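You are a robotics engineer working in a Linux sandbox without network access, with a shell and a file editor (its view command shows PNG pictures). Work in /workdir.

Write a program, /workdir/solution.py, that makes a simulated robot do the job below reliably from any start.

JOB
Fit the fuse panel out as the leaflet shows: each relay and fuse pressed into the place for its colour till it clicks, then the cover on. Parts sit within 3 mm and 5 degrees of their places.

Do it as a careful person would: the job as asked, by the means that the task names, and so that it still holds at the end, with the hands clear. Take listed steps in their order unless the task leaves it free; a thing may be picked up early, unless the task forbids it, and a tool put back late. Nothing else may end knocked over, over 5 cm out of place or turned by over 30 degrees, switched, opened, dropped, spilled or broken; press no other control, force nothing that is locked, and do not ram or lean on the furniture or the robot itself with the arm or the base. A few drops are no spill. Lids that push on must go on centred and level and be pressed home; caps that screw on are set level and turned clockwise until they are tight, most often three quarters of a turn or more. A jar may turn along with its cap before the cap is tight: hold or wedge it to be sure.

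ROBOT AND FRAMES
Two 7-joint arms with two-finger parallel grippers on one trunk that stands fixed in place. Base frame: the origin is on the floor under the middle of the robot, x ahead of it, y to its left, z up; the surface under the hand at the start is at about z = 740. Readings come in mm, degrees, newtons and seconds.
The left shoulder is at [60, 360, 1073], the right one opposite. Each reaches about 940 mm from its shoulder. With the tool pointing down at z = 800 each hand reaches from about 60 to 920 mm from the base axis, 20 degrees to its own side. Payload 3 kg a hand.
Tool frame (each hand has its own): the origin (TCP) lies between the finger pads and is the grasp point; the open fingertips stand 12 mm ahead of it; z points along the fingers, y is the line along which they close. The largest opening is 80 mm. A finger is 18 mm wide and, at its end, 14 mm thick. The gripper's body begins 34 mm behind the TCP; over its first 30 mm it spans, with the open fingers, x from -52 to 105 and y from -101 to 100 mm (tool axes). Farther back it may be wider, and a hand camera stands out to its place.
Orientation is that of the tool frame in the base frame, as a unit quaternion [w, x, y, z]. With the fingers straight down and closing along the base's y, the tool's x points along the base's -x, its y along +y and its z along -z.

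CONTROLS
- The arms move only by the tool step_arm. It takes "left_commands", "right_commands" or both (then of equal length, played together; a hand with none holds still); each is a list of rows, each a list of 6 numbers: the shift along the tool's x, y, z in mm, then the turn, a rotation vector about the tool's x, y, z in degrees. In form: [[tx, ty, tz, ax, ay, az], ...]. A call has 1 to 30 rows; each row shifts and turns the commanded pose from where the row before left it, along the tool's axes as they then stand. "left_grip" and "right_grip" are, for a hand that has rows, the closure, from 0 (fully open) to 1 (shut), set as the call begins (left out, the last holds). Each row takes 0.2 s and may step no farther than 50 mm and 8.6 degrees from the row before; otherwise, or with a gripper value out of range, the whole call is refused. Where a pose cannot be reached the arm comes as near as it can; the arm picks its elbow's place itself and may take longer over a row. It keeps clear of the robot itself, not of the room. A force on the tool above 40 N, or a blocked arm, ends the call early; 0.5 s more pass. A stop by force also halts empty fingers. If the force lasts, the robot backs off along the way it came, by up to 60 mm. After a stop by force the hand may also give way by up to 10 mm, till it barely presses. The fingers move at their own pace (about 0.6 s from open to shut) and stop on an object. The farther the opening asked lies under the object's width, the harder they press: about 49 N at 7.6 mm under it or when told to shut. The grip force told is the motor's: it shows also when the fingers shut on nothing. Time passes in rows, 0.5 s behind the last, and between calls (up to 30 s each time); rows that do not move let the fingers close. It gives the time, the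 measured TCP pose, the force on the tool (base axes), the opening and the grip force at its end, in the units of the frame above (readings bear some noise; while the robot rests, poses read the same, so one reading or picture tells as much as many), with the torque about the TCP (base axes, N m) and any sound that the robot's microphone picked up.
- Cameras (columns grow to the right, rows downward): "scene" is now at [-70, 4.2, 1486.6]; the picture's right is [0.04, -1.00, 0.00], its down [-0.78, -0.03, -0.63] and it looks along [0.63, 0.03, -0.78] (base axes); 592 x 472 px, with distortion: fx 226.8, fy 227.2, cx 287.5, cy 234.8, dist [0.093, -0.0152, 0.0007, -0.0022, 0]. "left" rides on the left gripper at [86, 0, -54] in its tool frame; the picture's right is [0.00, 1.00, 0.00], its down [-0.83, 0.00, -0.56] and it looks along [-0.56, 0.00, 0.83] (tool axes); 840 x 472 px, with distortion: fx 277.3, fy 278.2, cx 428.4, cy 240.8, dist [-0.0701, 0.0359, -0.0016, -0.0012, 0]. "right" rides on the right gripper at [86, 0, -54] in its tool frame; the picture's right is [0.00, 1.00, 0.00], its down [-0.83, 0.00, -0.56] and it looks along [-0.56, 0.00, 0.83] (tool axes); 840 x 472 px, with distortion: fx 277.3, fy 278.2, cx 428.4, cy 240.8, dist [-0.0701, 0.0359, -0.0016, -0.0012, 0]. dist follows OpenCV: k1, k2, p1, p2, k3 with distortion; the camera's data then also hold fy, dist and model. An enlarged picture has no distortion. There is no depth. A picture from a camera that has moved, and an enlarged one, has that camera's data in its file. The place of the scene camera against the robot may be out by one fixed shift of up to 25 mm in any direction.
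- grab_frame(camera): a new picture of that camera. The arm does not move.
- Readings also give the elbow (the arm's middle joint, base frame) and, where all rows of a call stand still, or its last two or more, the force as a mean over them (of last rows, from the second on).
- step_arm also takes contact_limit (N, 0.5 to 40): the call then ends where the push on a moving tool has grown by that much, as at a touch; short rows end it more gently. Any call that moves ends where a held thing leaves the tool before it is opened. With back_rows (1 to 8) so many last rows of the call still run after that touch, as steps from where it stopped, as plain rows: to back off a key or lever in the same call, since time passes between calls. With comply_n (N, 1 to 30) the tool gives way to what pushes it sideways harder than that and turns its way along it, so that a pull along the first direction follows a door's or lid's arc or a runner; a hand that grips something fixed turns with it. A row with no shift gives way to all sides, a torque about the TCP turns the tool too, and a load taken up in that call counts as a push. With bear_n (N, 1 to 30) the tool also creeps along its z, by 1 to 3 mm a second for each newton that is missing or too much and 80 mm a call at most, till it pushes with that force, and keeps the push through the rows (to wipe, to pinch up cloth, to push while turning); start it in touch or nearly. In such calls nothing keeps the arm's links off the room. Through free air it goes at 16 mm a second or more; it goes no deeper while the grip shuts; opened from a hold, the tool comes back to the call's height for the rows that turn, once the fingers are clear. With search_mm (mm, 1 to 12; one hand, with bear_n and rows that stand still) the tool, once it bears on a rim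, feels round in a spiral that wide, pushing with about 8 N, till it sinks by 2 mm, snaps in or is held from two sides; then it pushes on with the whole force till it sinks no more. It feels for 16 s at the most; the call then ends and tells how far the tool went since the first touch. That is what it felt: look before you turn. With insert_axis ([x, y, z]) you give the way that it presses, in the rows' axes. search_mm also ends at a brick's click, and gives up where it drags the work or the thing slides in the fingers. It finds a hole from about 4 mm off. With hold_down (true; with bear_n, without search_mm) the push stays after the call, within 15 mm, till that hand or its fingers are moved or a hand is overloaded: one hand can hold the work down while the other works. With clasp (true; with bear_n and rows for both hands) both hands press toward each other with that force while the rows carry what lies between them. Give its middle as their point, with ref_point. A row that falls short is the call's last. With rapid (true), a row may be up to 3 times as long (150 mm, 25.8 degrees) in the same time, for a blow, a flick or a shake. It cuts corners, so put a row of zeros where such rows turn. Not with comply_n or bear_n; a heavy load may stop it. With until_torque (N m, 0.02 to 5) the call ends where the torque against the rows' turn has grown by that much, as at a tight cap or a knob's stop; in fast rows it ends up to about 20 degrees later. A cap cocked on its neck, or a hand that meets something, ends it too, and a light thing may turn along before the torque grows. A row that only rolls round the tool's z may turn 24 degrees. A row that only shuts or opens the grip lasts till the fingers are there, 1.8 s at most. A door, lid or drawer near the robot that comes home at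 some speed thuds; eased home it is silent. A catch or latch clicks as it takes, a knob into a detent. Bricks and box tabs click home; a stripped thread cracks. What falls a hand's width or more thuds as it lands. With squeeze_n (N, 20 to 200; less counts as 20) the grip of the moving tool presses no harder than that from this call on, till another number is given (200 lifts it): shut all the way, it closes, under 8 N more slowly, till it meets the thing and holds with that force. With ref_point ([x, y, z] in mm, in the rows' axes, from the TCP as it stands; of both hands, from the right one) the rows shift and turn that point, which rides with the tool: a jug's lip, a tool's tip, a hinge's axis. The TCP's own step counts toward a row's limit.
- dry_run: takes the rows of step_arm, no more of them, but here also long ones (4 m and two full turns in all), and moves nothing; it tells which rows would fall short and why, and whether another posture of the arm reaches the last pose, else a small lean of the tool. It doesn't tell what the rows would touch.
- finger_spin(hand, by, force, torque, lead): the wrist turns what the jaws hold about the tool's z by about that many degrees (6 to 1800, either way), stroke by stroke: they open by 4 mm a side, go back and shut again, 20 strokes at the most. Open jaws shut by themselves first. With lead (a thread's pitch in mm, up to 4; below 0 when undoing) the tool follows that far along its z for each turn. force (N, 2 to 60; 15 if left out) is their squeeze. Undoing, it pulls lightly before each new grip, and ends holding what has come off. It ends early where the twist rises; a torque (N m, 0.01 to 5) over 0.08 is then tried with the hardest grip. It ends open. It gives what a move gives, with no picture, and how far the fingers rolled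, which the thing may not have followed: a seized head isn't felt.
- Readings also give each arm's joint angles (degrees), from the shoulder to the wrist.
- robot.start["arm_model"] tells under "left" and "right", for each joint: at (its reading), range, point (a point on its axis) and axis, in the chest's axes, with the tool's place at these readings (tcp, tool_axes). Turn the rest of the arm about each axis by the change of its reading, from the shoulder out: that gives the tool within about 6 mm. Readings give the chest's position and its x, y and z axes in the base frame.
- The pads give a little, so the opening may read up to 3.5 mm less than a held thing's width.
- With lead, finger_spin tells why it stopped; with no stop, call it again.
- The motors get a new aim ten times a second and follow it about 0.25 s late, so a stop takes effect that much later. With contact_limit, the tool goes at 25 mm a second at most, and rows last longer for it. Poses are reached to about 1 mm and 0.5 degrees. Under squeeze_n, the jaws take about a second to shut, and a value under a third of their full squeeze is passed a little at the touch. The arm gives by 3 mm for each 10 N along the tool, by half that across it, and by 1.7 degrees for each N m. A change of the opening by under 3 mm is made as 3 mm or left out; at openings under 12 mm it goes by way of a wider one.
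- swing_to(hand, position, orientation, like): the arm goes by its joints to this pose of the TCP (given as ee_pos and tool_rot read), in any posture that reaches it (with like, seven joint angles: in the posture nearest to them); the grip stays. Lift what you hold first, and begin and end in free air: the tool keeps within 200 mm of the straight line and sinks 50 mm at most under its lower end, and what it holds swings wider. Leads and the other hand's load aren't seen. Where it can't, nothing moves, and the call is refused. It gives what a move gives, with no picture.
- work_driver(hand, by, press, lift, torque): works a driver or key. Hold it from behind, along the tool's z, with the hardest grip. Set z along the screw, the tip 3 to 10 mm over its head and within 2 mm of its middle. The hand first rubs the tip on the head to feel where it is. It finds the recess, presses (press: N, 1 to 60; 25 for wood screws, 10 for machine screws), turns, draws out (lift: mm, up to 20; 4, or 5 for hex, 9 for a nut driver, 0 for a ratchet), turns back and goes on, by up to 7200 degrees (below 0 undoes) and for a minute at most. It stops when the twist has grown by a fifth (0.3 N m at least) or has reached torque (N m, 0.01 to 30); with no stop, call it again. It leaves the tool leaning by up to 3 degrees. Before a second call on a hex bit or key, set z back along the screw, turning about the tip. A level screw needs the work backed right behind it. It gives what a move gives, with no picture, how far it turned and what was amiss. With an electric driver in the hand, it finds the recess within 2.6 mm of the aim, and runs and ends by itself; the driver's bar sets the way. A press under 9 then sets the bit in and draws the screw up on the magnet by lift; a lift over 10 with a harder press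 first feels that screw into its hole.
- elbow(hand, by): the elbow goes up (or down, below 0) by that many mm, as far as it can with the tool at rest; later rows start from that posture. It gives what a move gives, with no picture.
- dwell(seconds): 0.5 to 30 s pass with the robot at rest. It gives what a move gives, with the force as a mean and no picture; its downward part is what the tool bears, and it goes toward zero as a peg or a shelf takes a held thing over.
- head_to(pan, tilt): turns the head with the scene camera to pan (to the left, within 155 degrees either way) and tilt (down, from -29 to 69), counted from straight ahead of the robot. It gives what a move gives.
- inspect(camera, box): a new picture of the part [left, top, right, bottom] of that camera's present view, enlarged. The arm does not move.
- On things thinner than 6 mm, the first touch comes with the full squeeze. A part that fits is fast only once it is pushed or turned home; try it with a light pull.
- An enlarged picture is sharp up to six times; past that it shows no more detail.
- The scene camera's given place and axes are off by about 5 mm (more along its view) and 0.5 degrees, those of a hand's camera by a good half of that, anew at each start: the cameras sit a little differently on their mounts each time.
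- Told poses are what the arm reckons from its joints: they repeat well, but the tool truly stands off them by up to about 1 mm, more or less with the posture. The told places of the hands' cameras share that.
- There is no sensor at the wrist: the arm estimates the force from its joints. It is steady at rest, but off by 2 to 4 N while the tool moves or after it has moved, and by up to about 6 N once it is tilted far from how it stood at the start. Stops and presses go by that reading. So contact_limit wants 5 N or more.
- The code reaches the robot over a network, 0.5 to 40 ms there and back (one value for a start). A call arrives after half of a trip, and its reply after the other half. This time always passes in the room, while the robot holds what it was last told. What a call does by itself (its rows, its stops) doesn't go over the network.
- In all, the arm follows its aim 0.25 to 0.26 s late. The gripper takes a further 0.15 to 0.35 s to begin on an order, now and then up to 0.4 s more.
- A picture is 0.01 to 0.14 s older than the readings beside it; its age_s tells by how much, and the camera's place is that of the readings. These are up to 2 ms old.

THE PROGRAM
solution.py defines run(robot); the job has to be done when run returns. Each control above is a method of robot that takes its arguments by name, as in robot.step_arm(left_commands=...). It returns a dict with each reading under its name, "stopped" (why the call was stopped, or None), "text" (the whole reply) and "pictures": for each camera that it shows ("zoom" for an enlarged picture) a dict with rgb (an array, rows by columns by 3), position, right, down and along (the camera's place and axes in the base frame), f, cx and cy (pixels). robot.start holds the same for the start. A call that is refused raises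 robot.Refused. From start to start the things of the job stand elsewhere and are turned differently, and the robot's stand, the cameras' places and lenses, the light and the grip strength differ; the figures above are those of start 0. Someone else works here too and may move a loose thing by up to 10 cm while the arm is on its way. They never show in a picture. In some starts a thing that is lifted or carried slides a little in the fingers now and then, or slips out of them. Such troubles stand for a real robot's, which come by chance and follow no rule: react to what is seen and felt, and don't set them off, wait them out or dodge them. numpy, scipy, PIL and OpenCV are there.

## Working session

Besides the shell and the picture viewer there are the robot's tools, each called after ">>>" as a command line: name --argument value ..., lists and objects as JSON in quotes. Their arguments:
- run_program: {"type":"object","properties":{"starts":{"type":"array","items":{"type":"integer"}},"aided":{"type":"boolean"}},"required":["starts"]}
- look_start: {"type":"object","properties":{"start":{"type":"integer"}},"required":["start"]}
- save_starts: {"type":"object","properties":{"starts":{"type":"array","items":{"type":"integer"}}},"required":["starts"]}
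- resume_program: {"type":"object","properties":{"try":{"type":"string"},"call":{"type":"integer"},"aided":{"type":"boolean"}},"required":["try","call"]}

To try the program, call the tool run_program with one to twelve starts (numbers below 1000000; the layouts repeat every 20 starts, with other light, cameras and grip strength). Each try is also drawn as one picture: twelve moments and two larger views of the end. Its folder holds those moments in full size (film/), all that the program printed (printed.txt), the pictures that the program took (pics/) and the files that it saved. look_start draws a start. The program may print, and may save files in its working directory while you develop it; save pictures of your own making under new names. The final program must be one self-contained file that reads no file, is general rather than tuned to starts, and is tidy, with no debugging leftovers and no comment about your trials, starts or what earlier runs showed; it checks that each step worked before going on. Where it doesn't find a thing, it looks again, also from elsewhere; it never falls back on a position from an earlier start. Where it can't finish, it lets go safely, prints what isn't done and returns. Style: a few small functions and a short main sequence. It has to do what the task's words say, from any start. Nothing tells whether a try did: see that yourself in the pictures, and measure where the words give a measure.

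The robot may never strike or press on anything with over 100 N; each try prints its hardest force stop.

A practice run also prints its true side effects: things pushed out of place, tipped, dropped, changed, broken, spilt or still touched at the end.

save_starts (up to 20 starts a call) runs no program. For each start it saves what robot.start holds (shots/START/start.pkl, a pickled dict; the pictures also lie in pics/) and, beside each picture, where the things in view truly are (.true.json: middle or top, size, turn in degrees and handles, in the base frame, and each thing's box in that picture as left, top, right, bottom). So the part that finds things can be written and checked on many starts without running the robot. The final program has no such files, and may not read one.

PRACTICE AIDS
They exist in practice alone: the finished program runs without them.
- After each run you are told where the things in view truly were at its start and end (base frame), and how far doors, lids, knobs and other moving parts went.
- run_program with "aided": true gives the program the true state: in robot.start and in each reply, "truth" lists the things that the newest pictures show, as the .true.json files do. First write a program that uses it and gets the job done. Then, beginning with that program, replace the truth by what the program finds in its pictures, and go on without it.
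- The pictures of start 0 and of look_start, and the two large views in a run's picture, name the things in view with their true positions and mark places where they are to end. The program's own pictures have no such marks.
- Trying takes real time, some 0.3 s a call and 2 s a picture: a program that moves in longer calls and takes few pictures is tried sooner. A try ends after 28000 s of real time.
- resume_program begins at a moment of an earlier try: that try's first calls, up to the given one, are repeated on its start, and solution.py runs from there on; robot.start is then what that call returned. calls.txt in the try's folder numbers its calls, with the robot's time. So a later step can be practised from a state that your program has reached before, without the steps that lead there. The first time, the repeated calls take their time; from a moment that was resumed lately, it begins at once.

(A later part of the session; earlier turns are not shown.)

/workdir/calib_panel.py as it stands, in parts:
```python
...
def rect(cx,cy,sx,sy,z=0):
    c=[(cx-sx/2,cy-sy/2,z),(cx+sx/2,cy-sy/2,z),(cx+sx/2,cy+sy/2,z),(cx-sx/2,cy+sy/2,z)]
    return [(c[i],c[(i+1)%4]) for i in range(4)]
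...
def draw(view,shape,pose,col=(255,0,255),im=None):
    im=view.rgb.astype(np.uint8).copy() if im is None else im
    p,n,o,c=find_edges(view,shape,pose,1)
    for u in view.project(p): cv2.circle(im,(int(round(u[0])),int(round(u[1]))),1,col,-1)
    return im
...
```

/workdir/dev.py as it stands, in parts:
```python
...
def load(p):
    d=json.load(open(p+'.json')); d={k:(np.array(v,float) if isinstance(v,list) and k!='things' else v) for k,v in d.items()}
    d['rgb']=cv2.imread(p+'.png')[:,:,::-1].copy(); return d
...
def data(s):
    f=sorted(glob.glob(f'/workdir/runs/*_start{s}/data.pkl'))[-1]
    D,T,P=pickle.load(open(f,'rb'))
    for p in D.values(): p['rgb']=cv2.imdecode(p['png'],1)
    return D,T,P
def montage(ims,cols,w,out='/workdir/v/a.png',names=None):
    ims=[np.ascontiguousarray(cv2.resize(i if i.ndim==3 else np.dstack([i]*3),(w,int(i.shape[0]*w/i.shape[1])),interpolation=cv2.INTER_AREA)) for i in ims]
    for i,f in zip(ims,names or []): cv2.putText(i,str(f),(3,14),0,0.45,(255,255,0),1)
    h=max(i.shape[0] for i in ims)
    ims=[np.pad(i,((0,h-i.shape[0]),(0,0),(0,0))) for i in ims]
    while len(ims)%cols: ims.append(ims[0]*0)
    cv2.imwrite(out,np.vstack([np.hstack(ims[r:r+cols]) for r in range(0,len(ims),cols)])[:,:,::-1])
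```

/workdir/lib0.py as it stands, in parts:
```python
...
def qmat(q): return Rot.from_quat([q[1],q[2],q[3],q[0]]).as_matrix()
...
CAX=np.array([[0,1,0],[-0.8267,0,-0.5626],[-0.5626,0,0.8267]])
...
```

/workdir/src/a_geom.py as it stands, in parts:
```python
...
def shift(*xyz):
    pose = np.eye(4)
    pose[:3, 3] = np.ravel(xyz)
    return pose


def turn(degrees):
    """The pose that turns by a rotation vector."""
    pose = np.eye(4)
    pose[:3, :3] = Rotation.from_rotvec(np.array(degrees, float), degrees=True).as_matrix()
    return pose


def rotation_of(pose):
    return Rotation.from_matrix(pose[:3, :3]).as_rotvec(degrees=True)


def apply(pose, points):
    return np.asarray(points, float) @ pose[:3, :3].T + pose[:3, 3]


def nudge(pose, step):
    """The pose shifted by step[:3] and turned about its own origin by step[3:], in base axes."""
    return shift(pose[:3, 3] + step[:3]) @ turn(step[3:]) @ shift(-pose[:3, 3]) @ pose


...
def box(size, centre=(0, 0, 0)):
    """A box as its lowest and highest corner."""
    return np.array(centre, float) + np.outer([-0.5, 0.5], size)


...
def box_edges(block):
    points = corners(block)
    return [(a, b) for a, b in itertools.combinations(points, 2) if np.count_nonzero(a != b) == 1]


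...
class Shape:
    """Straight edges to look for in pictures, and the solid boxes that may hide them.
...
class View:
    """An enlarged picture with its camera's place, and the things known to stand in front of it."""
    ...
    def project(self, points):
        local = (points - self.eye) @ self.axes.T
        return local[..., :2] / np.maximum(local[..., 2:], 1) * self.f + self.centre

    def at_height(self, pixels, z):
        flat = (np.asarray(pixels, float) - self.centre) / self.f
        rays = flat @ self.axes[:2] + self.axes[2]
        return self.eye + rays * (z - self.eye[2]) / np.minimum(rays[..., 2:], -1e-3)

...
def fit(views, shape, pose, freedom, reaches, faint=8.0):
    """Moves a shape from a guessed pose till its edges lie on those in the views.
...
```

View /workdir/v/a.png

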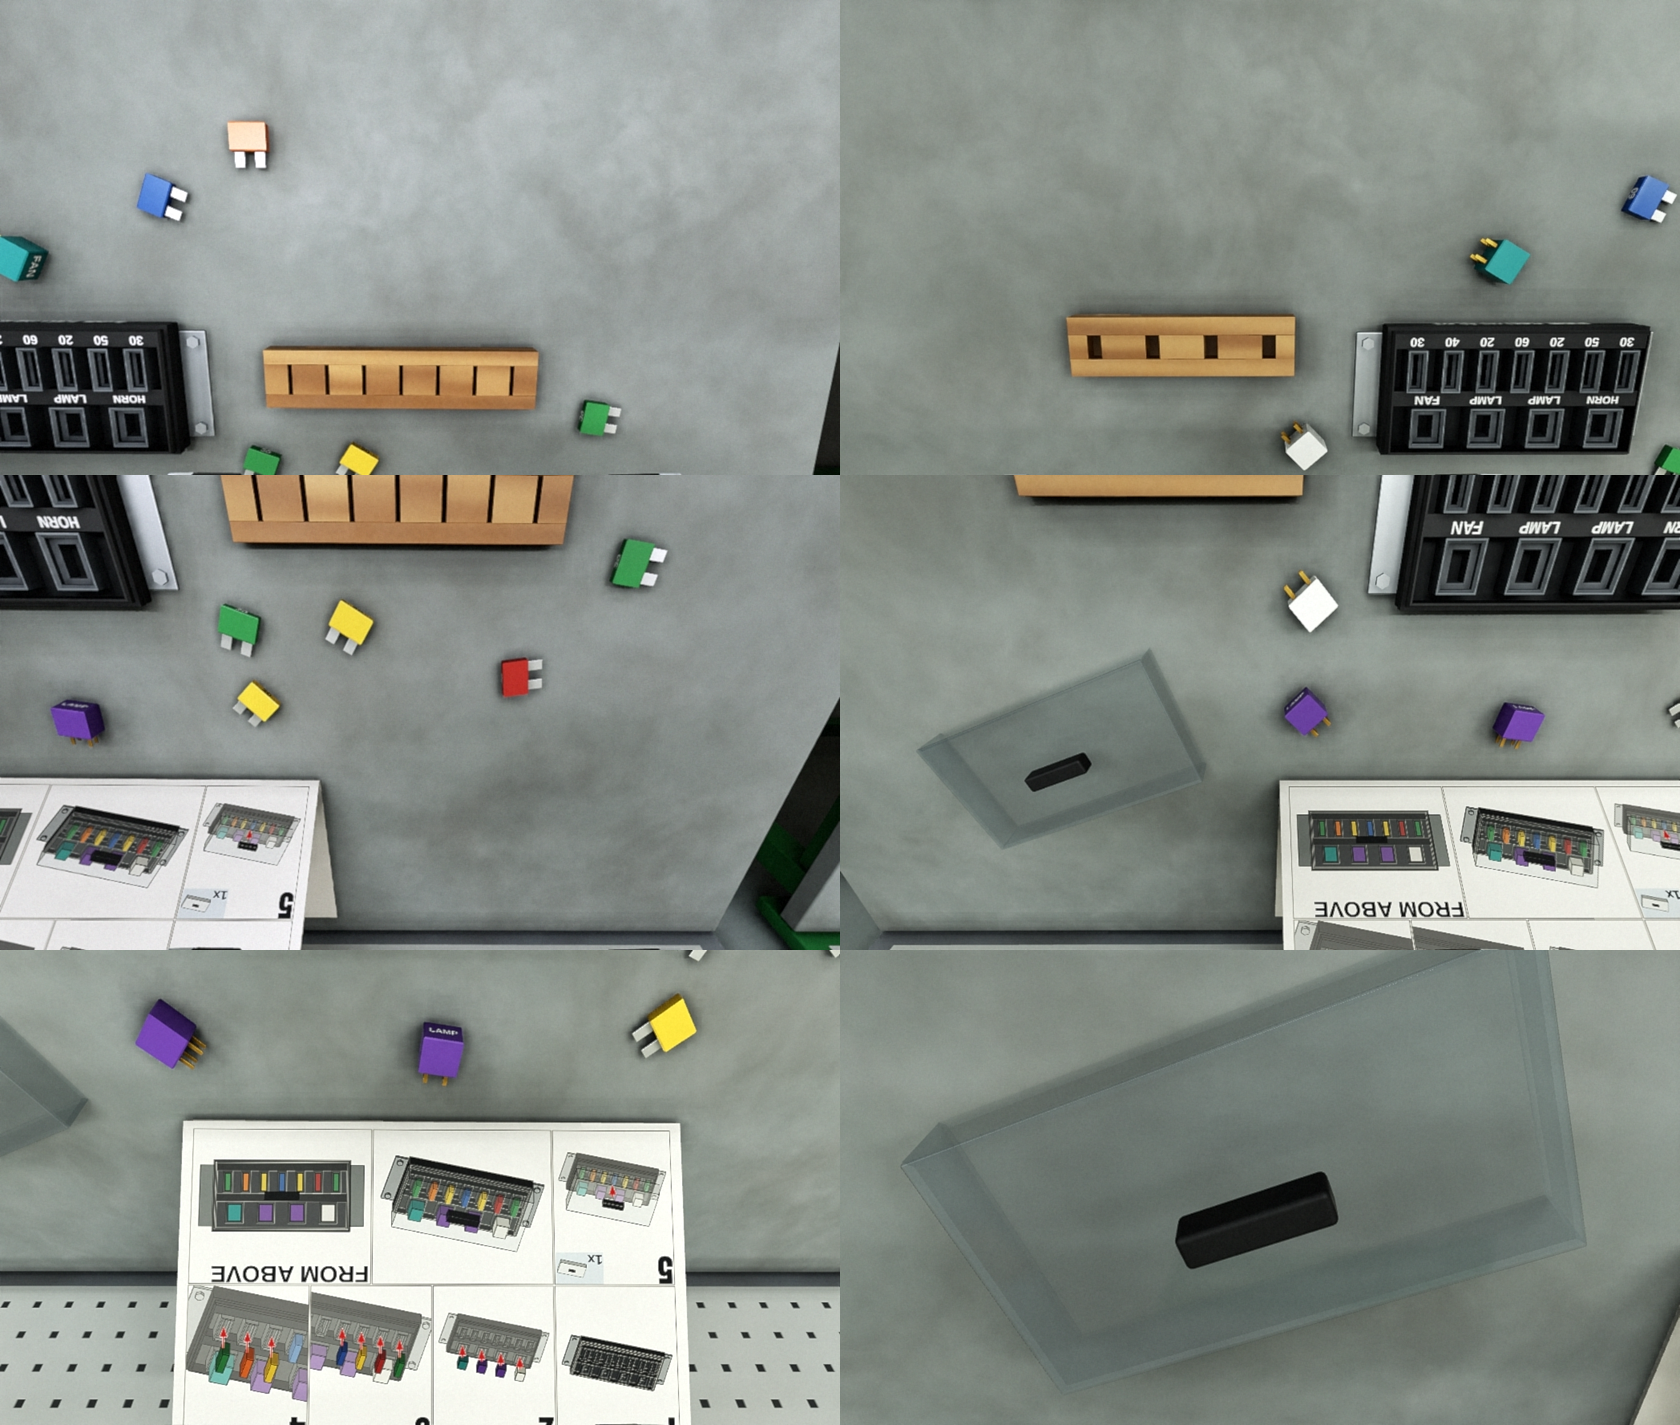

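```bash
cd /workdir && ls runs/003_start0/pics runs/005_start0/pics | grep zoom | grep png | tr '\n' ' '; python -c "
from dev import *
ims=[load(f'runs/003_start0/pics/{n}_zoom')['rgb'] for n in ('022','031','042')]
for s in (3,9): ims.append(data(s)[0]['odd0']['rgb'])
ims.append(load('runs/005_start0/pics/059_zoom')['rgb'])
montage(ims,2,840)
"
```

```text
006_zoom.png 007_zoom.png 013_zoom.png 014_zoom.png 022_zoom.png 025_zoom.png 031_zoom.png 035_zoom.png 038_zoom.png 042_zoom.png 045_zoom.png 059_zoom.png 063_zoom.png 074_zoom.png 078_zoom.png 081_zoom.png 083_zoom.png 
```

View /workdir/v/a.png

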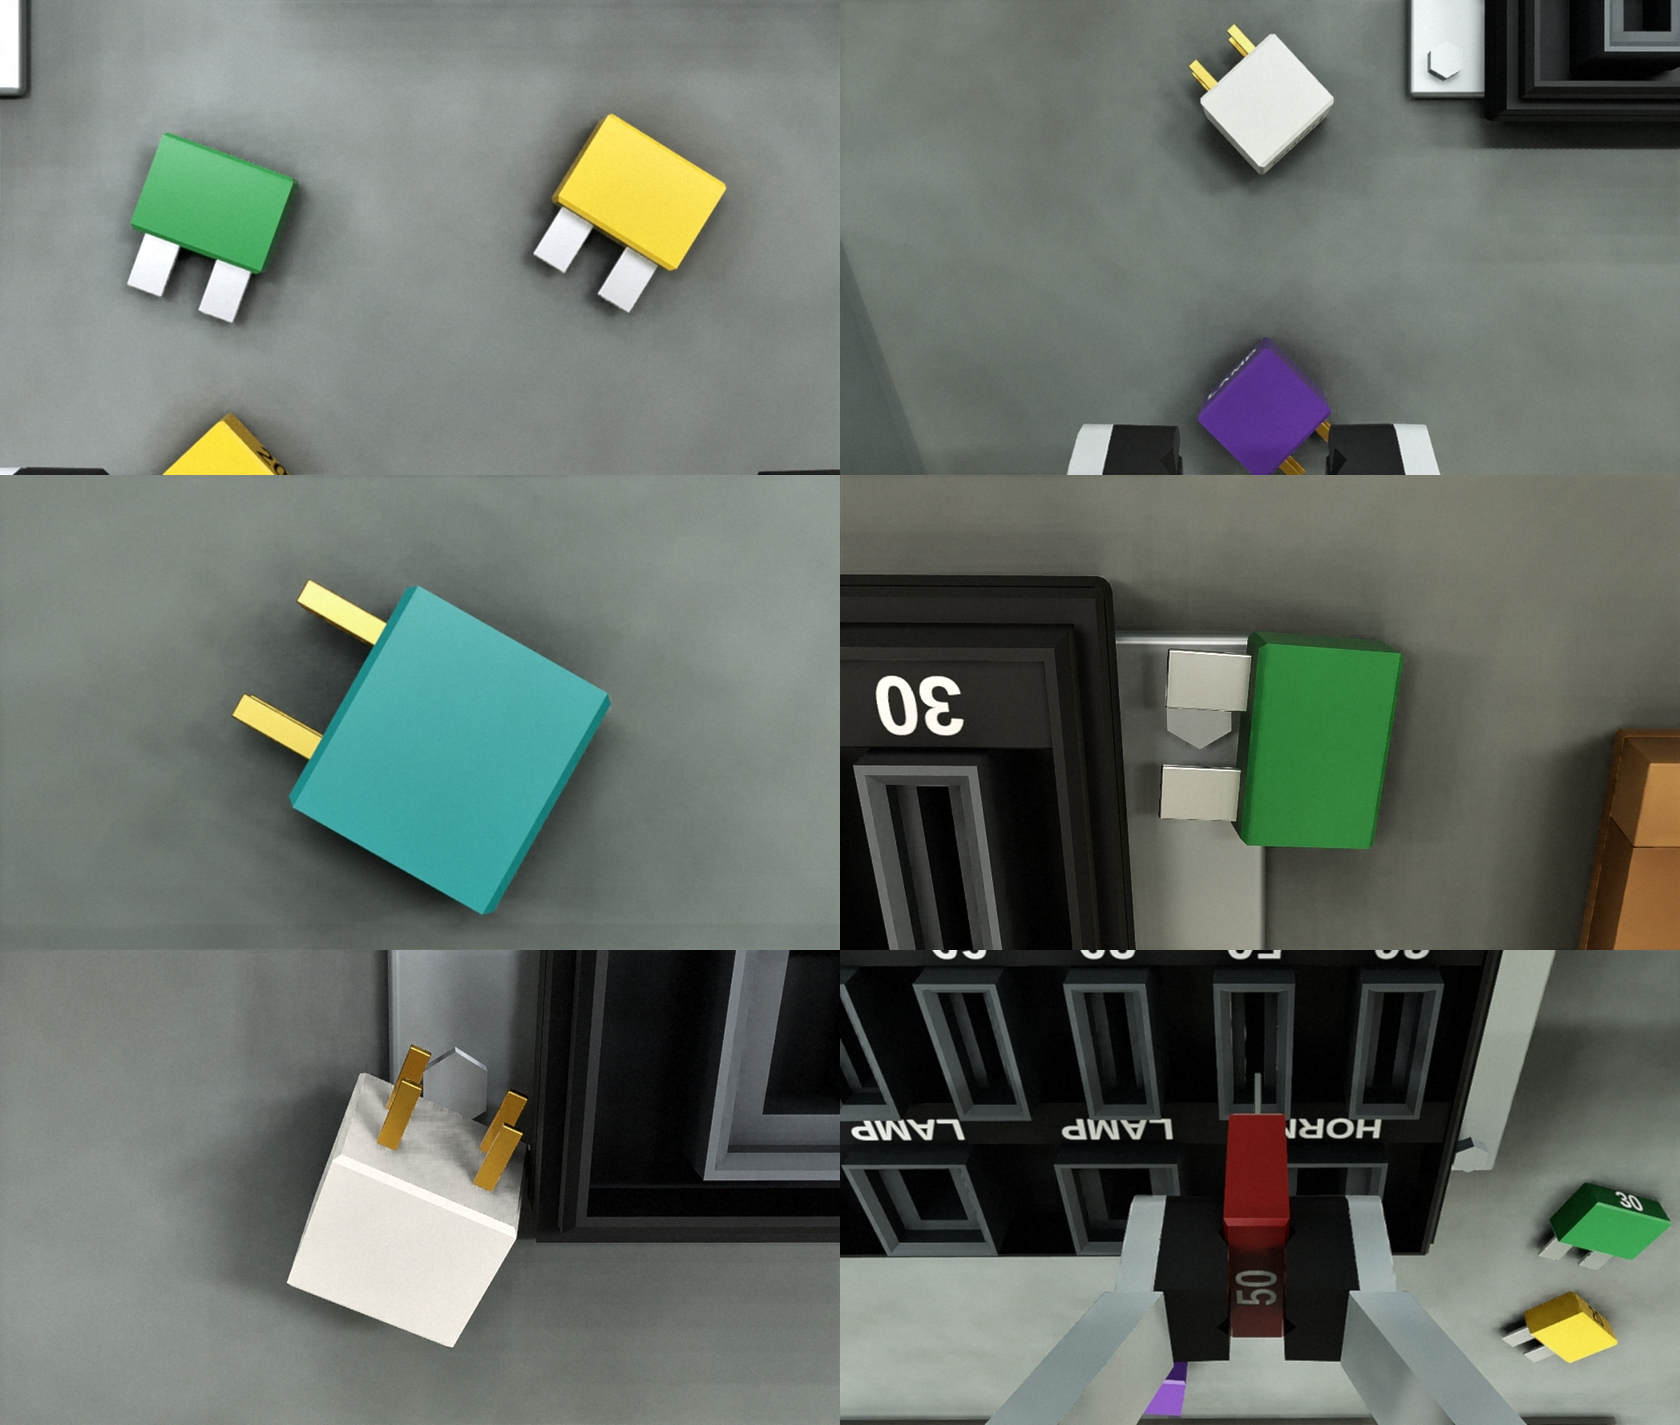

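```bash
cd /workdir && cat > calib_part.py <<'EOF'
from calib_panel import *
from scipy.optimize import least_squares, minimize
def ring(sx,sy,z): return rect(0,0,sx,sy,z)
def part(size,pin,offs,ch=1.0,sp=1.5):
    w,t,l=size
    inner=box((w,t,l-2*ch)); caps=box((w-2*ch,t-2*ch,l))
    pins=[box(pin,(x,y,l/2+pin[2]/2)) for x in (-offs[0],offs[0]) for y in {-offs[1],offs[1]}]
    e=box_edges(inner)+ring(w-2*ch,t-2*ch,l/2)+ring(w-2*ch,t-2*ch,-l/2)
    for p in pins: e+=box_edges(p)
    return Shape(e,[inner,caps]+pins,sp)
def lying(c,yaw,t): return shift(c[0],c[1],740+t/2)@turn([0,0,yaw])@np.array([[0,0,1,0],[1,0,0,0],[0,1,0,0],[0,0,0,1.]])
if __name__=='__main__':
    ims=[]
    F=lambda: part((29,9,22),(8,1,12),(8,0)); 
    jobs=[(load('runs/003_start0/pics/022_zoom'),(212,200),'f'),(load('runs/003_start0/pics/022_zoom'),(640,190),'f'),(load('runs/003_start0/pics/042_zoom'),(450,275),'r'),(data(9)[0]['odd0'],(400,280),'r')]
    for d,px,k in jobs:
        v=View(d); t=9 if k=='f' else 22
        mk=(lambda g: part(g[:3],g[3:6],(g[6],0),g[8])) if k=='f' else (lambda g: part(g[:3],g[3:6],g[6:8],g[8]))
        g=np.array([29,9,22,8,1,12,8,0,1] if k=='f' else [28,22,24,2.8,1,12,7.3,4.3,1.]); S=mk(g)
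        c=v.at_height(px,740+t*.9)
        best=max((fit([v],S,lying(c,y,t),[5,5,4,15,15,15],[6,4,3,2,1.5,1,.6,.4]) for y in range(0,360,15)),key=lambda r:r[1])
        p=best[0]; print(k,p[:3,3],rotation_of(p),best[1])
        for i in range(9):
            if g[i]==0 or i==0: continue
            vals=g[i]+np.arange(-1,1.01,.2); sc=[]
            for x in vals:
                h=g.copy(); h[i]=max(x,.05); sc.append(fit([v],mk(h),p,[2,2,2,3,3,3],[.6,.4,.3])[1])
            g[i]=max(vals[np.argmax(sc)],.05); p=fit([v],mk(g),p,[2,2,2,3,3,3],[.6,.4,.3])[0]
        print(g,max(sc)); ims.append(draw(v,mk(g),p))
    montage(ims,2,840)
EOF
python calib_part.py
```

```text
f [648.15 125.27 744.1 ] [75.74 55.7  52.01] 0.7473208589518849
[29  9 22  8  0 12  8  0  1] 0.7577343267172991
f [646.4  216.62 744.08] [84.01 39.74 49.25] 0.741629036355421
[29  8 22  8  0 12  8  0  1] 0.7793163736428592
r [464.04 -65.51 756.66] [ 93.18 -24.2  -22.84] 0.6238395397375345
[28.   23.   25.    2.6   0.05 11.    7.3   3.9   1.  ] 0.7160054986142235
r [679.47 -79.38 758.15] [ 50.71 -75.22 -92.11] 0.4512356497701502
[28.  21.2 24.6  3.   1.2 11.   7.3  5.1  1. ] 0.5335018213492849
```

View /workdir/v/a.png

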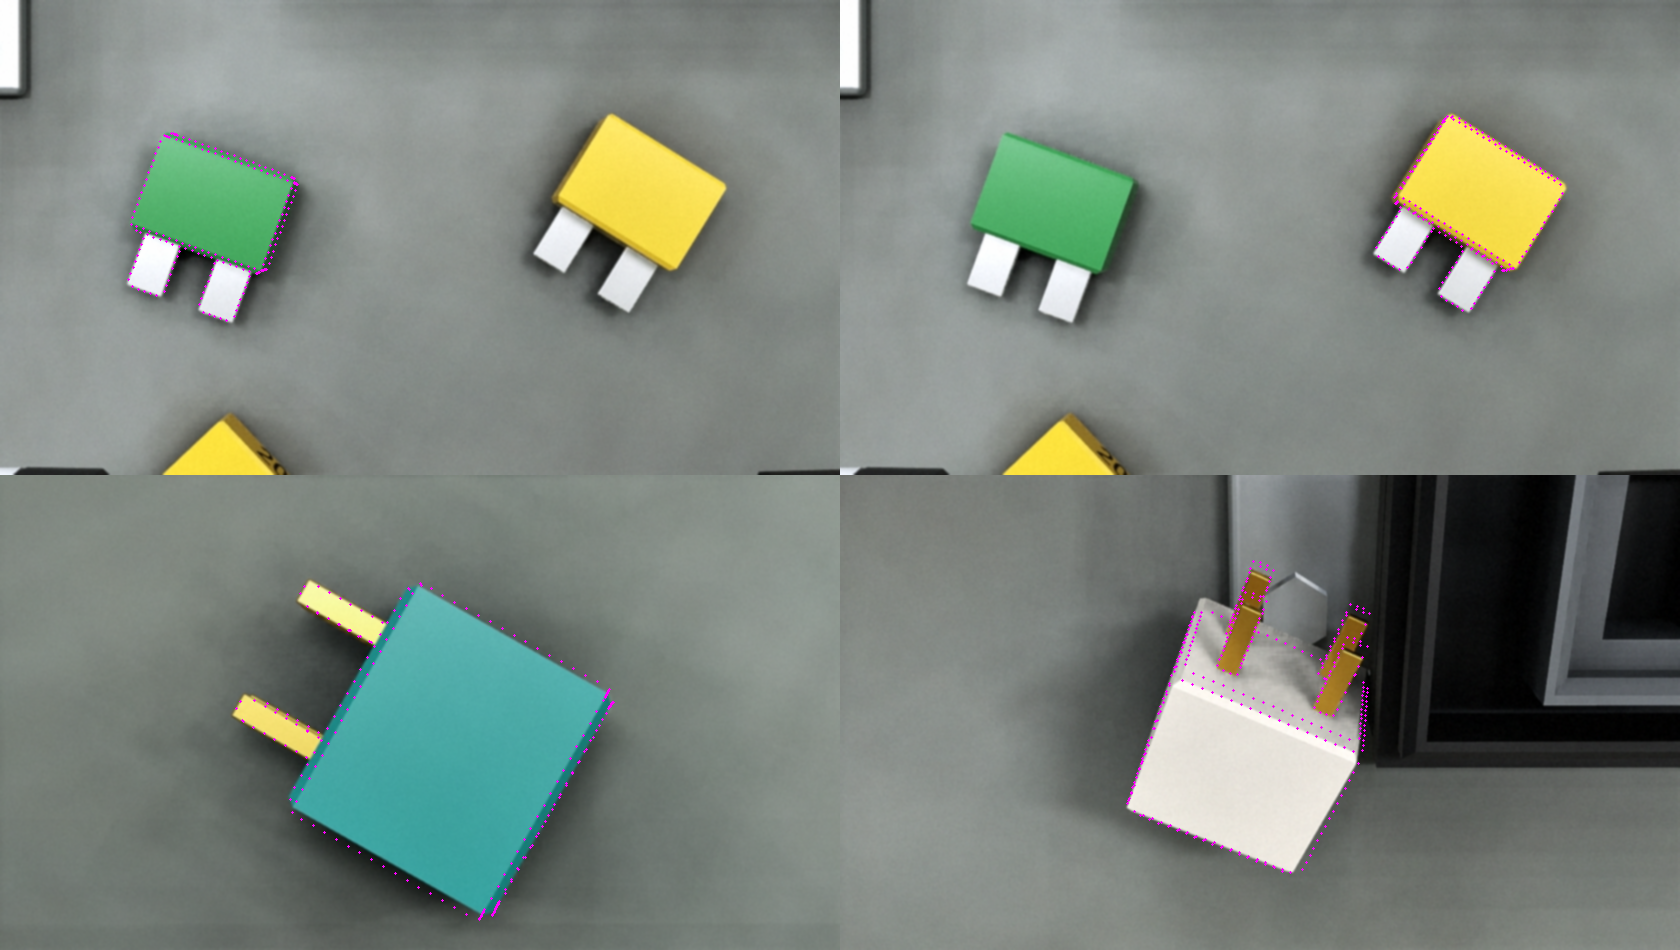

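```bash
cd /workdir && python -c "
from dev import *
a=data(9)[0]['odd0']['rgb'][80:410,270:550]
b=load('runs/003_start0/pics/042_zoom')['rgb'][90:450,220:620]
c=load('runs/003_start0/pics/022_zoom')['rgb'][100:330,520:740]
im=np.zeros((1080,840+1200,3),np.uint8)
im[:990,:840]=cv2.resize(a,None,fx=3,fy=3,interpolation=cv2.INTER_CUBIC); im[:,840:]=cv2.resize(b,None,fx=3,fy=3,interpolation=cv2.INTER_CUBIC)
cv2.imwrite('v/a.png',im[:,:,::-1])
"
```

```text
(no output)
```

View /workdir/v/a.png

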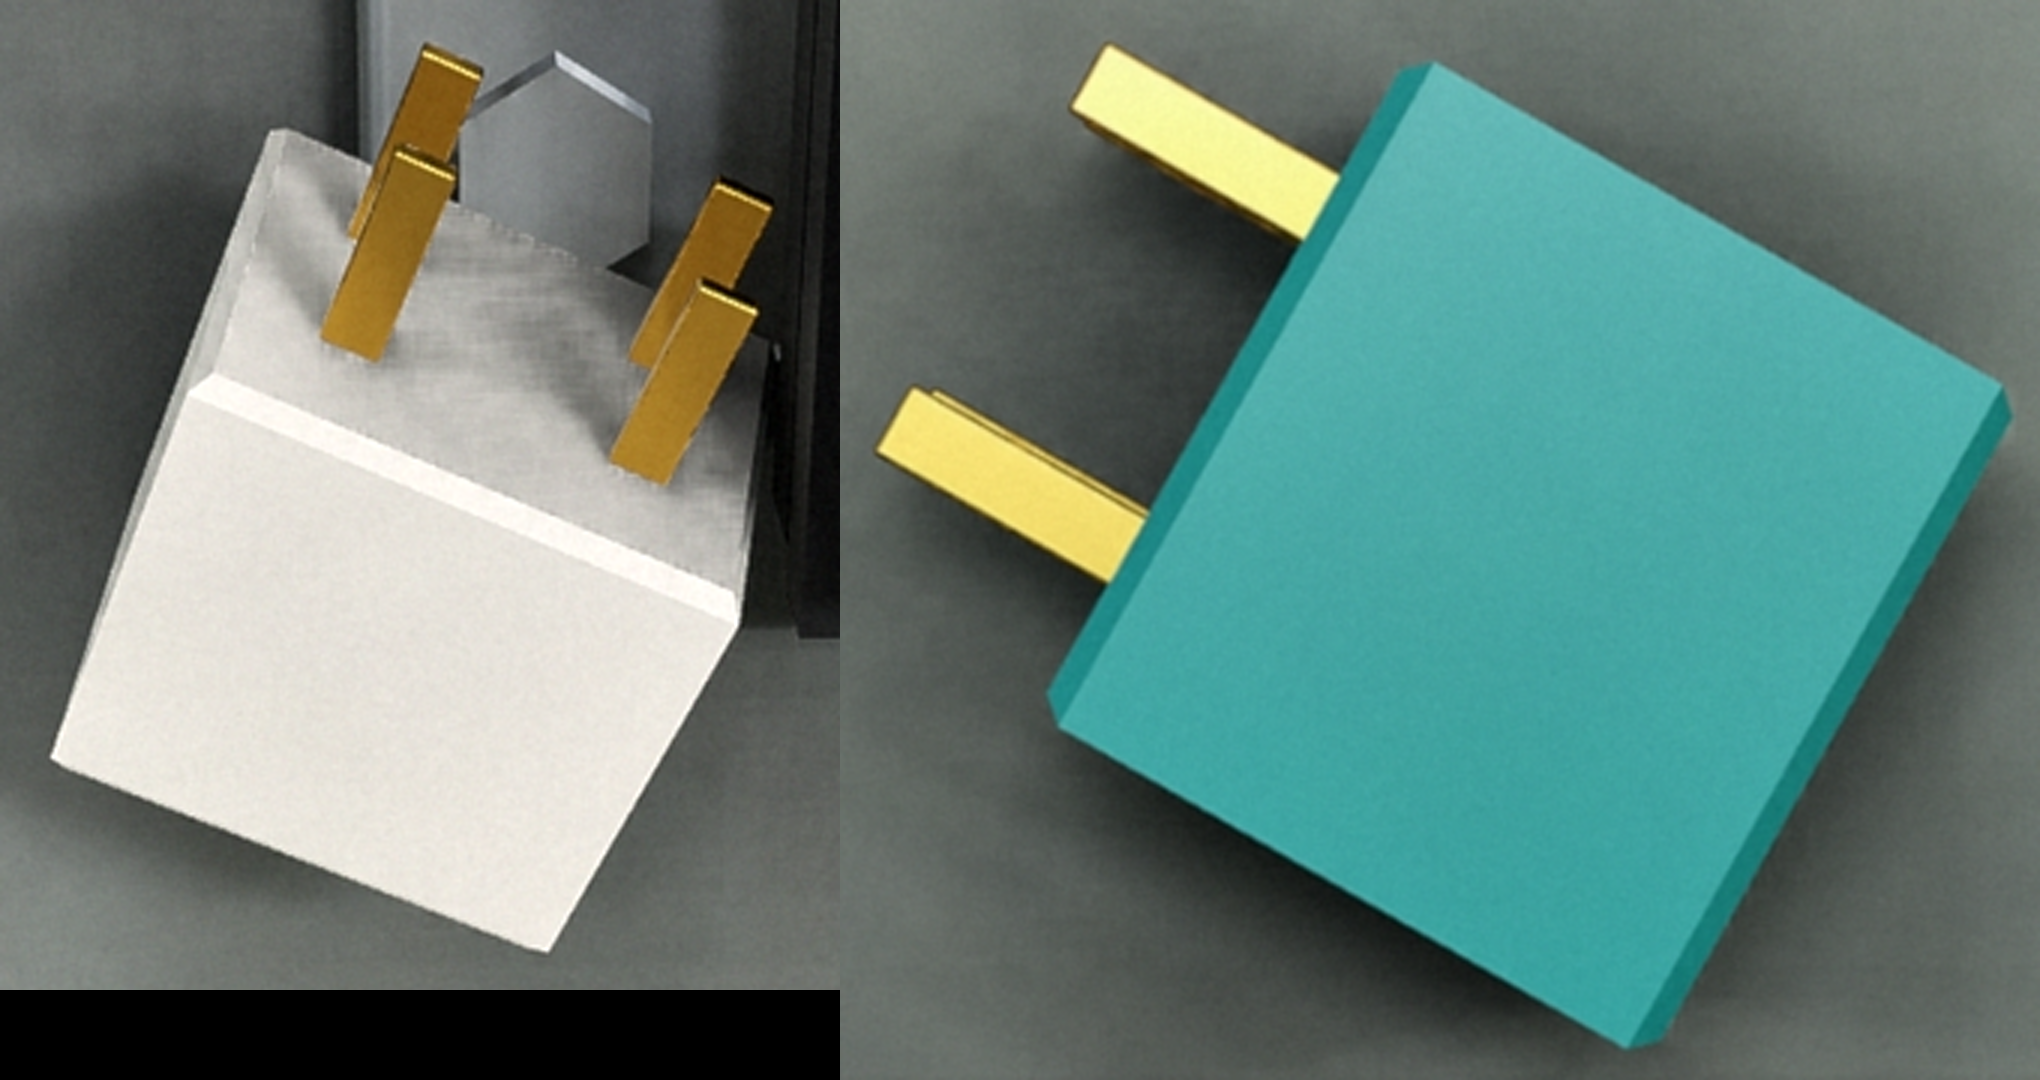

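```bash
cd /workdir && cat > calib_part2.py <<'EOF'
from calib_part import *
A=View(data(9)[0]['odd0']); B=View(load('runs/003_start0/pics/042_zoom'))
a=lambda u,v:((u-1)/3+270,(v-1)/3+80); b=lambda u,v:((u-841)/3+220,(v-1)/3+90)
# frame: x width, y up(thickness), z pins
def pts(g):
    l,ch,pw,pl,px,py=g; w,t=14,11; L=l/2
    PA=[((w,t,L-ch),a(188,398)),((-w,t,L-ch),a(740,625)),((w,t,-L+ch),a(52,757)),((-w,t,-L+ch),a(548,953)),((w-ch,t-ch,L),a(215,373)),((-w+ch,t-ch,L),a(734,595)),((w-ch,-t+ch,L),a(287,129)),
        ((px+pw/2,py+.4,L),a(321,341)),((px-pw/2,py+.4,L),a(378,363)),((px+pw/2,py+.4,L+pl),a(394,154)),((px-pw/2,py+.4,L+pl),a(455,177)),
        ((-px+pw/2,py+.4,L),a(611,462)),((-px-pw/2,py+.4,L),a(667,486)),((-px+pw/2,py+.4,L+pl),a(699,287)),((-px-pw/2,py+.4,L+pl),a(758,312)),
        ((px+pw/2,-py+.4,L+pl),a(422,53)),((px-pw/2,-py+.4,L+pl),a(482,76)),((-px+pw/2,-py+.4,L+pl),a(716,187)),((-px-pw/2,-py+.4,L+pl),a(772,210)),((px+pw/2,-py+.4,L),a(348,236)),((-px+pw/2,-py+.4,L),a(630,358))]
    PB=[((-w,t,L-ch),b(1433,62)),((w,t,L-ch),b(1059,727)),((-w,t,-L+ch),b(2002,385)),((w,t,-L+ch),b(1627,1049)),((-w+ch,t-ch,L),b(1398,72)),((w-ch,t-ch,L),b(1047,692)),((-w+ch,t-ch,-L),b(2011,418)),((w-ch,t-ch,-L),b(1662,1040)),
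       ((-px-pw/2,py+.4,L+pl),b(1108,43)),((-px+pw/2,py+.4,L+pl),b(1070,107)),((px-pw/2,py+.4,L+pl),b(913,387)),((px+pw/2,py+.4,L+pl),b(876,452))]
    return PA,PB
best=None
for ya in range(0,360,90):
  for yb in range(0,360,90):
    pa=lying(A.at_height((400,280),758),ya,30); pb=lying(B.at_height((450,275),760),yb,22)
    def f(x):
        r=[]
        for v,p,P in zip((A,B),(nudge(pa,x[:6]),nudge(pb,x[6:12])),pts(x[12:])):
            r.append((v.project(apply(p,[q[0] for q in P]))-[q[1] for q in P]).ravel())
        return np.concatenate(r)
    r=least_squares(f,np.r_[np.zeros(12),24,1,3,12,7.3,4])
    if best is None or r.cost<best[0].cost: best=r,nudge(pa,r.x[:6]),nudge(pb,r.x[6:12])
print(best[0].x[12:],best[0].fun.std()); print(best[1],best[2])
EOF
python calib_part2.py
```

```text
[25.86  0.91  2.88 10.41  7.48  4.13] 0.46206818208984013
[[ -0.38   0.35  -0.86 679.57]
 [ -0.92  -0.14   0.36 -79.3 ]
 [  0.01   0.93   0.37 755.26]
 [  0.     0.     0.     1.  ]] [[  0.87   0.02  -0.49 463.87]
 [ -0.49  -0.01  -0.87 -65.7 ]
 [ -0.02   1.     0.   749.18]
 [  0.     0.     0.     1.  ]]
```

```bash
cd /workdir && python -c "
from dev import *
a=data(3)[0]['odd0']['rgb'][140:390,310:580]
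c=load('runs/003_start0/pics/022_zoom')['rgb'][100:330,520:740]
im=np.zeros((1000,1080+880,3),np.uint8)
im[:1000,:1080]=cv2.resize(a,None,fx=4,fy=4,interpolation=cv2.INTER_CUBIC); im[:920,1080:]=cv2.resize(c,None,fx=4,fy=4,interpolation=cv2.INTER_CUBIC)
cv2.imwrite('v/a.png',im[:,:,::-1])
"
```

```text
(no output)
```

View /workdir/v/a.png

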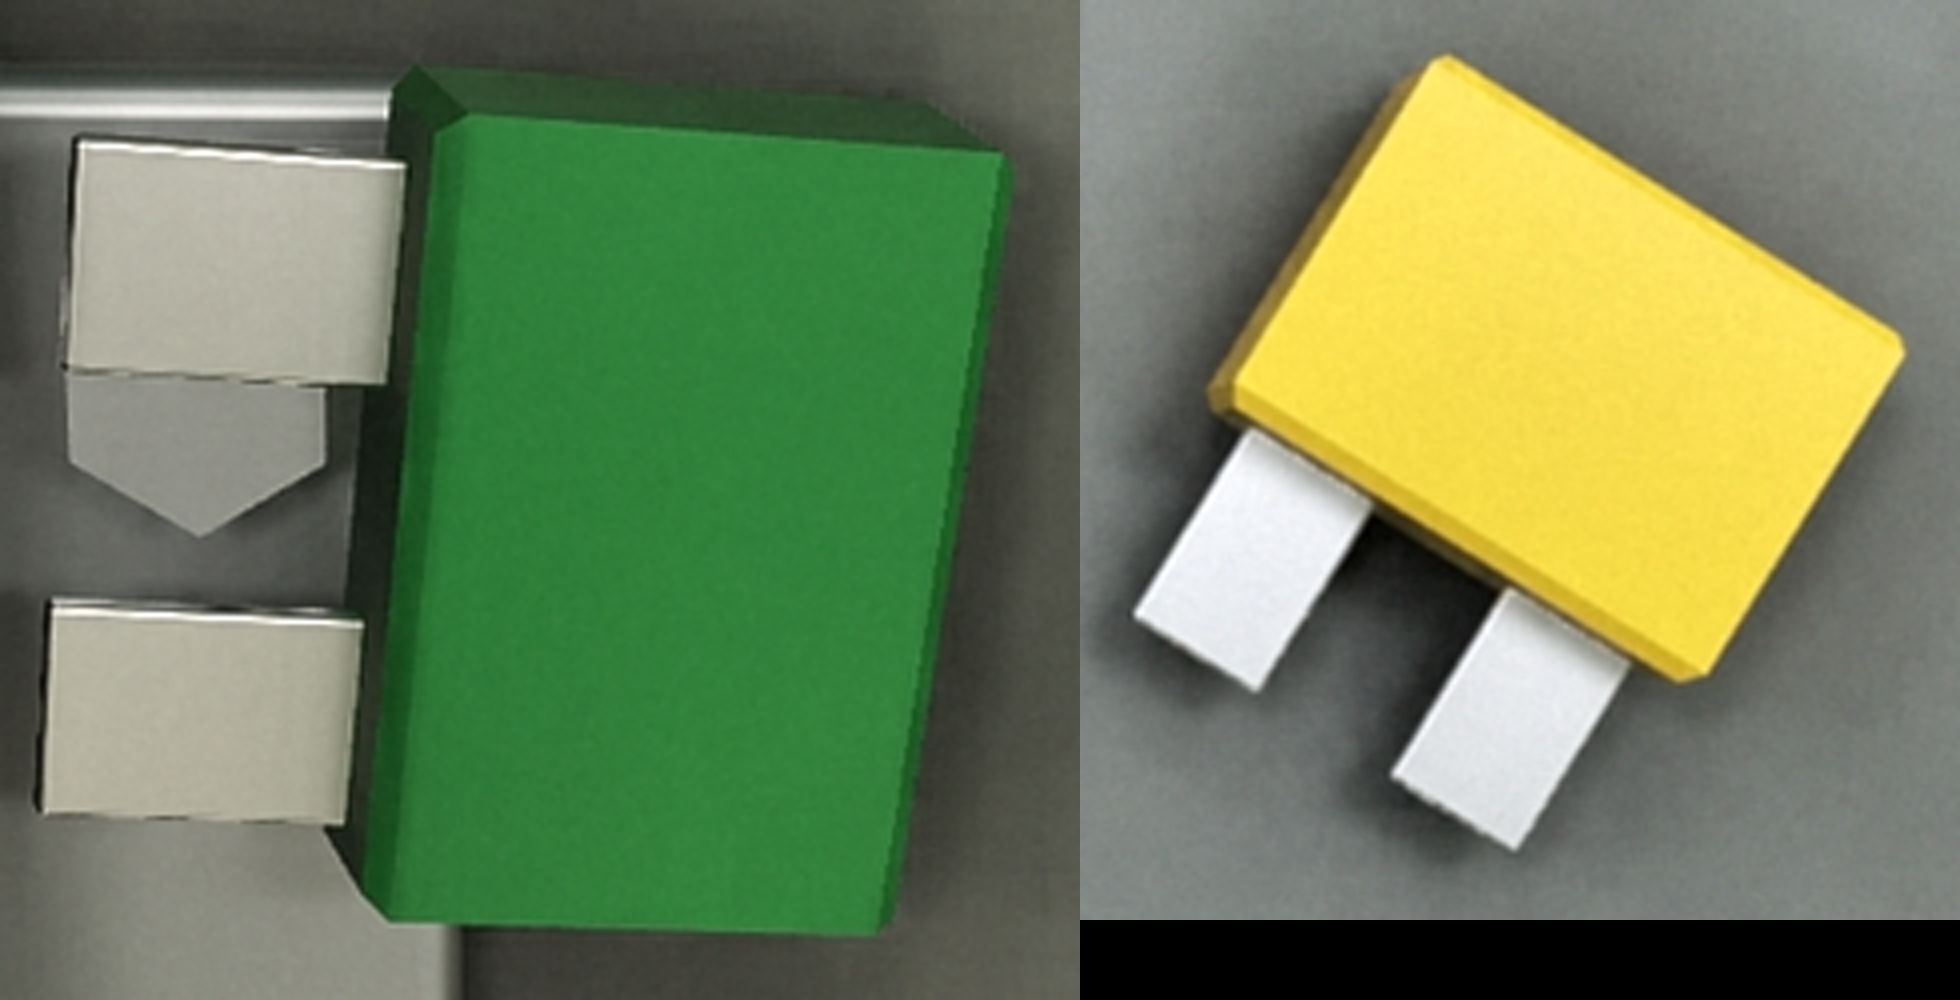

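```bash
cd /workdir && cat > calib_part3.py <<'EOF'
from calib_part import *
A=View(data(3)[0]['odd0']); B=View(load('runs/003_start0/pics/022_zoom'))
a=lambda u,v:((u-1.5)/4+310,(v-1.5)/4+140); b=lambda u,v:((u-1081.5)/4+520,(v-1.5)/4+100)
def pts(g):
    l,ch,pw,pl,px,t=g; w=14.5; L=l/2; py=0
    PA=[((-w,t,L-ch),a(470,113)),((w,t,L-ch),a(392,921)),((-w,t,-L+ch),a(1001,153)),((w,t,-L+ch),a(878,933)),((-w+ch,t-ch,L),a(435,135)),((w-ch,t-ch,L),a(362,890)),((-w,-t,L-ch),a(418,65)),((-w,-t,-L+ch),a(925,102)),((-w+ch,t-ch,-L),a(1013,180)),
        ((-px-pw/2,.4,L+pl),a(77,141)),((-px+pw/2,.4,L+pl),a(66,373)),((px-pw/2,.4,L+pl),a(49,602)),((px+pw/2,.4,L+pl),a(40,815)),((-px-pw/2,.4,L),a(406,162)),((-px+pw/2,.4,L),a(385,386)),((px-pw/2,.4,L),a(363,622)),((px+pw/2,.4,L),a(344,826))]
    PB=[((-w,t,L-ch),b(1235,380)),((w,t,L-ch),b(1707,674)),((-w,t,-L+ch),b(1431,64)),((w,t,-L+ch),b(1905,356)),((w-ch,t-ch,L),b(1677,683)),((-w+ch,t-ch,L),b(1236,409)),((-w+ch,t-ch,-L),b(1450,55)),((w-ch,t-ch,-L),b(1899,331)),
       ((-px-pw/2,.4,L+pl),b(1132,615)),((-px+pw/2,.4,L+pl),b(1257,693)),((px-pw/2,.4,L+pl),b(1390,774)),((px+pw/2,.4,L+pl),b(1517,852)),((-px-pw/2,.4,L),b(1247,429)),((px+pw/2,.4,L),b(1630,666))]
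    return PA,PB
best=None
for ya in range(0,360,90):
  for yb in range(0,360,90):
    pa=lying(A.at_height((480,270),758),ya,20); pb=lying(B.at_height((640,190),749),yb,9)
    def f(x):
        r=[]
        for v,p,P in zip((A,B),(nudge(pa,x[:6]),nudge(pb,x[6:12])),pts(x[12:])):
            r.append((v.project(apply(p,[q[0] for q in P]))-[q[1] for q in P]).ravel())
        return np.concatenate(r)
    r=least_squares(f,np.r_[np.zeros(12),22,1,8,12,8,4.5])
    if best is None or r.cost<best[0].cost: best=r,nudge(pa,r.x[:6]),nudge(pb,r.x[6:12])
print(best[0].x[12:],best[0].fun.std()); print(best[1],best[2])
EOF
python calib_part3.py
```

```text
[21.66  1.    7.85 11.91  8.11  4.51] 0.5519214689031784
[[  0.99  -0.01  -0.11 591.01]
 [ -0.1    0.23  -0.97 139.92]
 [  0.03   0.97   0.23 751.77]
 [  0.     0.     0.     1.  ]] [[  0.53  -0.01   0.85 646.43]
 [  0.85  -0.02  -0.53 215.84]
 [  0.02   1.    -0.   746.4 ]
 [  0.     0.     0.     1.  ]]
```

```bash
cd /workdir
python - <<'EOF'
from dev import *
import sys; sys.path.insert(0,'src')
from a_geom import *
from lib0 import qmat,CAX
for s in range(0,20,3):
    st=pickle.load(open(f'shots/{s}/start.pkl','rb'))
    for h in ('left','right'):
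        p=st['pictures'][h]; R=qmat(st[h+'_tool_rot']); c=R.T@(np.array(p['position'])-st[h+'_ee_pos'])
        A=np.array([p['right'],p['down'],p['along']])@R
        print(s,h,c,Rotation.from_matrix(A.T@CAX).as_rotvec(degrees=True),p['f'],p['cx'],p['cy'],p['rgb'].shape,st[h+'_ee_pos'],st[h+'_joint angles'])
print(st.keys(),p.keys()); print(st['arm_model'])
EOF
```

```text
0 left [ 85.5   -0.47 -54.5 ] [ 0.02 -0.   -0.11] 277.3 428.4 240.8 (472, 840, 3) [579.6, 148.9, 1089.9] [18.1, 1.5, 4.1, 113.9, -0.1, 64.6, 22.1]
0 right [ 85.89  -0.09 -54.17] [ 0.07  0.08 -0.03] 277.3 428.4 240.8 (472, 840, 3) [520.6, -344.9, 1014.6] [1.7, -10.7, 0.1, 139.6, 0.1, 51.0, 1.8]
3 left [ 86.8  -0.8 -54.4] [-0.03 -0.03 -0.08] 277.3 428.4 240.8 (472, 840, 3) [508.1, 163.7, 1050.4] [18.1, -8.6, 5.4, 131.7, 0.9, 56.9, 22.9]
3 right [ 86.6  -0.3 -53.8] [ 0.01  0.01 -0.11] 277.3 428.4 240.8 (472, 840, 3) [528.8, -335.8, 1068.4] [0.8, -13.1, 2.1, 133.6, 0.5, 59.5, 2.5]
6 left [ 85.89   0.16 -54.37] [-0.03  0.05 -0.08] 277.3 428.4 240.8 (472, 840, 3) [546.6, 216.7, 1043.2] [11.0, -5.1, 5.4, 128.9, 0.5, 56.1, 15.9]
6 right [ 85.9   0.1 -54.1] [0.01 0.02 0.02] 277.3 428.4 240.8 (472, 840, 3) [551.7, -205.4, 1093.5] [11.7, -6.4, 5.6, 122.6, 0.7, 63.8, 17.0]
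9 left [ 86.9   -0.57 -54.7 ] [ 0.05  0.09 -0.  ] 277.3 428.4 240.8 (472, 840, 3) [512.4, 162.1, 1054.3] [18.2, -8.1, 5.3, 130.4, 0.9, 57.6, 22.9]
9 right [ 86.69  -0.1  -53.87] [0.05 0.16 0.07] 277.3 428.4 240.8 (472, 840, 3) [544.4, -262.0, 992.6] [6.5, -3.3, 5.0, 134.9, 0.4, 48.3, 11.2]
12 left [ 86.9    0.05 -54.7 ] [-0.07  0.01  0.12] 277.3 428.4 240.8 (472, 840, 3) [668.1, 122.9, 1015.2] [18.2, 20.9, 3.6, 98.6, -1.5, 60.6, 22.0]
12 right [ 86.5   0.4 -54. ] [-0.    0.06  0.11] 277.3 428.4 240.8 (472, 840, 3) [484.4, -263.3, 1022.3] [5.5, -15.9, 7.2, 143.6, 2.5, 52.3, 10.9]
15 left [ 86.6   -0.57 -54.6 ] [-0.05 -0.01  0.08] 277.3 428.4 240.8 (472, 840, 3) [507.9, 186.8, 1036.1] [15.4, -9.2, 5.5, 134.5, 1.1, 54.6, 20.2]
15 right [ 86.7   -0.37 -53.8 ] [-0.05 -0.05  0.05] 277.3 428.4 240.8 (472, 840, 3) [503.0, -194.9, 1009.1] [14.9, -8.3, 5.5, 137.9, 1.0, 50.3, 19.7]
18 left [ 86.8   0.6 -54.8] [-0.05  0.12 -0.07] 277.3 428.4 240.8 (472, 840, 3) [553.4, 207.4, 1062.2] [12.2, -4.8, 4.9, 125.5, 0.5, 59.3, 16.8]
18 right [ 86.6   0.4 -53.7] [-0.06  0.09 -0.05] 277.3 428.4 240.8 (472, 840, 3) [562.0, -250.5, 1048.9] [7.1, -4.4, 5.2, 127.2, 0.5, 57.2, 12.0]
dict_keys(['stopped', 'text', 'clock', 'left_ee_pos', 'left_tool_rot', 'left_wrist_force', 'left_ft_torque', 'left_finger_gap', 'left_grip_force', 'left_joint angles', 'left_elbow', 'right_ee_pos', 'right_tool_rot', 'right_wrist_force', 'right_ft_torque', 'right_finger_gap', 'right_grip_force', 'right_joint angles', 'right_elbow', 'chest position', 'chest axes', 'head pan, tilt', 'pictures', 'arm_model']) dict_keys(['position', 'right', 'down', 'along', 'f', 'cx', 'cy', 'fy', 'dist', 'model', 'age_s', 'rgb'])
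{'left': {'at': [12.17, -4.76, 4.91, 125.47, 0.47, 59.28, 16.82], 'range': [[-164.0, 164.0], [-99.0, 99.0], [-164.0, 164.0], [6.0, 174.0], [-164.0, 164.0], [-33.0, 179.0], [-209.0, 119.0]], 'point': [[60.0, 360.0, 0.0], [60.0, 360.0, 0.0], [34.4, 365.5, 314.9], [113.0, 341.4, 321.7], [469.1, 233.0, 196.4], [469.1, 233.0, 196.4], [553.3, 207.5, 89.4]], 'axis': [[0.0, 0.0, -1.0], [0.2108, 0.9775, 0.0], [0.0811, -0.0175, -0.9966], [0.2934, 0.956, 0.0071], [-0.8228, 0.2487, 0.511], [0.2894, 0.9572, 0.0], [0.0002, -0.0001, 1.0]], 'slides': [False, False, False, False, False, False, False], 'tcp': [553.3, 207.5, -10.6], 'tool_axes': [[-1.0, 0.0, 0.0002], [0.0, 1.0, 0.0001], [-0.0002, 0.0001, -1.0]]}, 'right': {'at': [7.08, -4.4, 5.15, 127.16, 0.47, 57.2, 11.97], 'range': [[-164.0, 164.0], [-99.0, 99.0], [-164.0, 164.0], [6.0, 174.0], [-164.0, 164.0], [-33.0, 179.0], [-209.0, 119.0]], 'point': [[60.0, -360.0, 0.0], [60.0, -360.0, 0.0], [35.9, -363.0, 315.1], [116.3, -345.5, 321.4], [475.7, -268.7, 182.9], [475.7, -268.7, 182.9], [561.8, -250.5, 75.9]], 'axis': [[0.0, 0.0, 1.0], [-0.1232, 0.9924, 0.0], [-0.0762, -0.0095, 0.997], [-0.2116, 0.9773, -0.0069], [0.8225, 0.1743, -0.5414], [-0.2073, 0.9783, -0.0001], [0.0004, 0.0, -1.0]], 'slides': [False, False, False, False, False, False, False], 'tcp': [561.9, -250.5, -24.1], 'tool_axes': [[-1.0, 0.0001, -0.0004], [0.0001, 1.0, 0.0], [0.0004, 0.0, -1.0]]}}
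```

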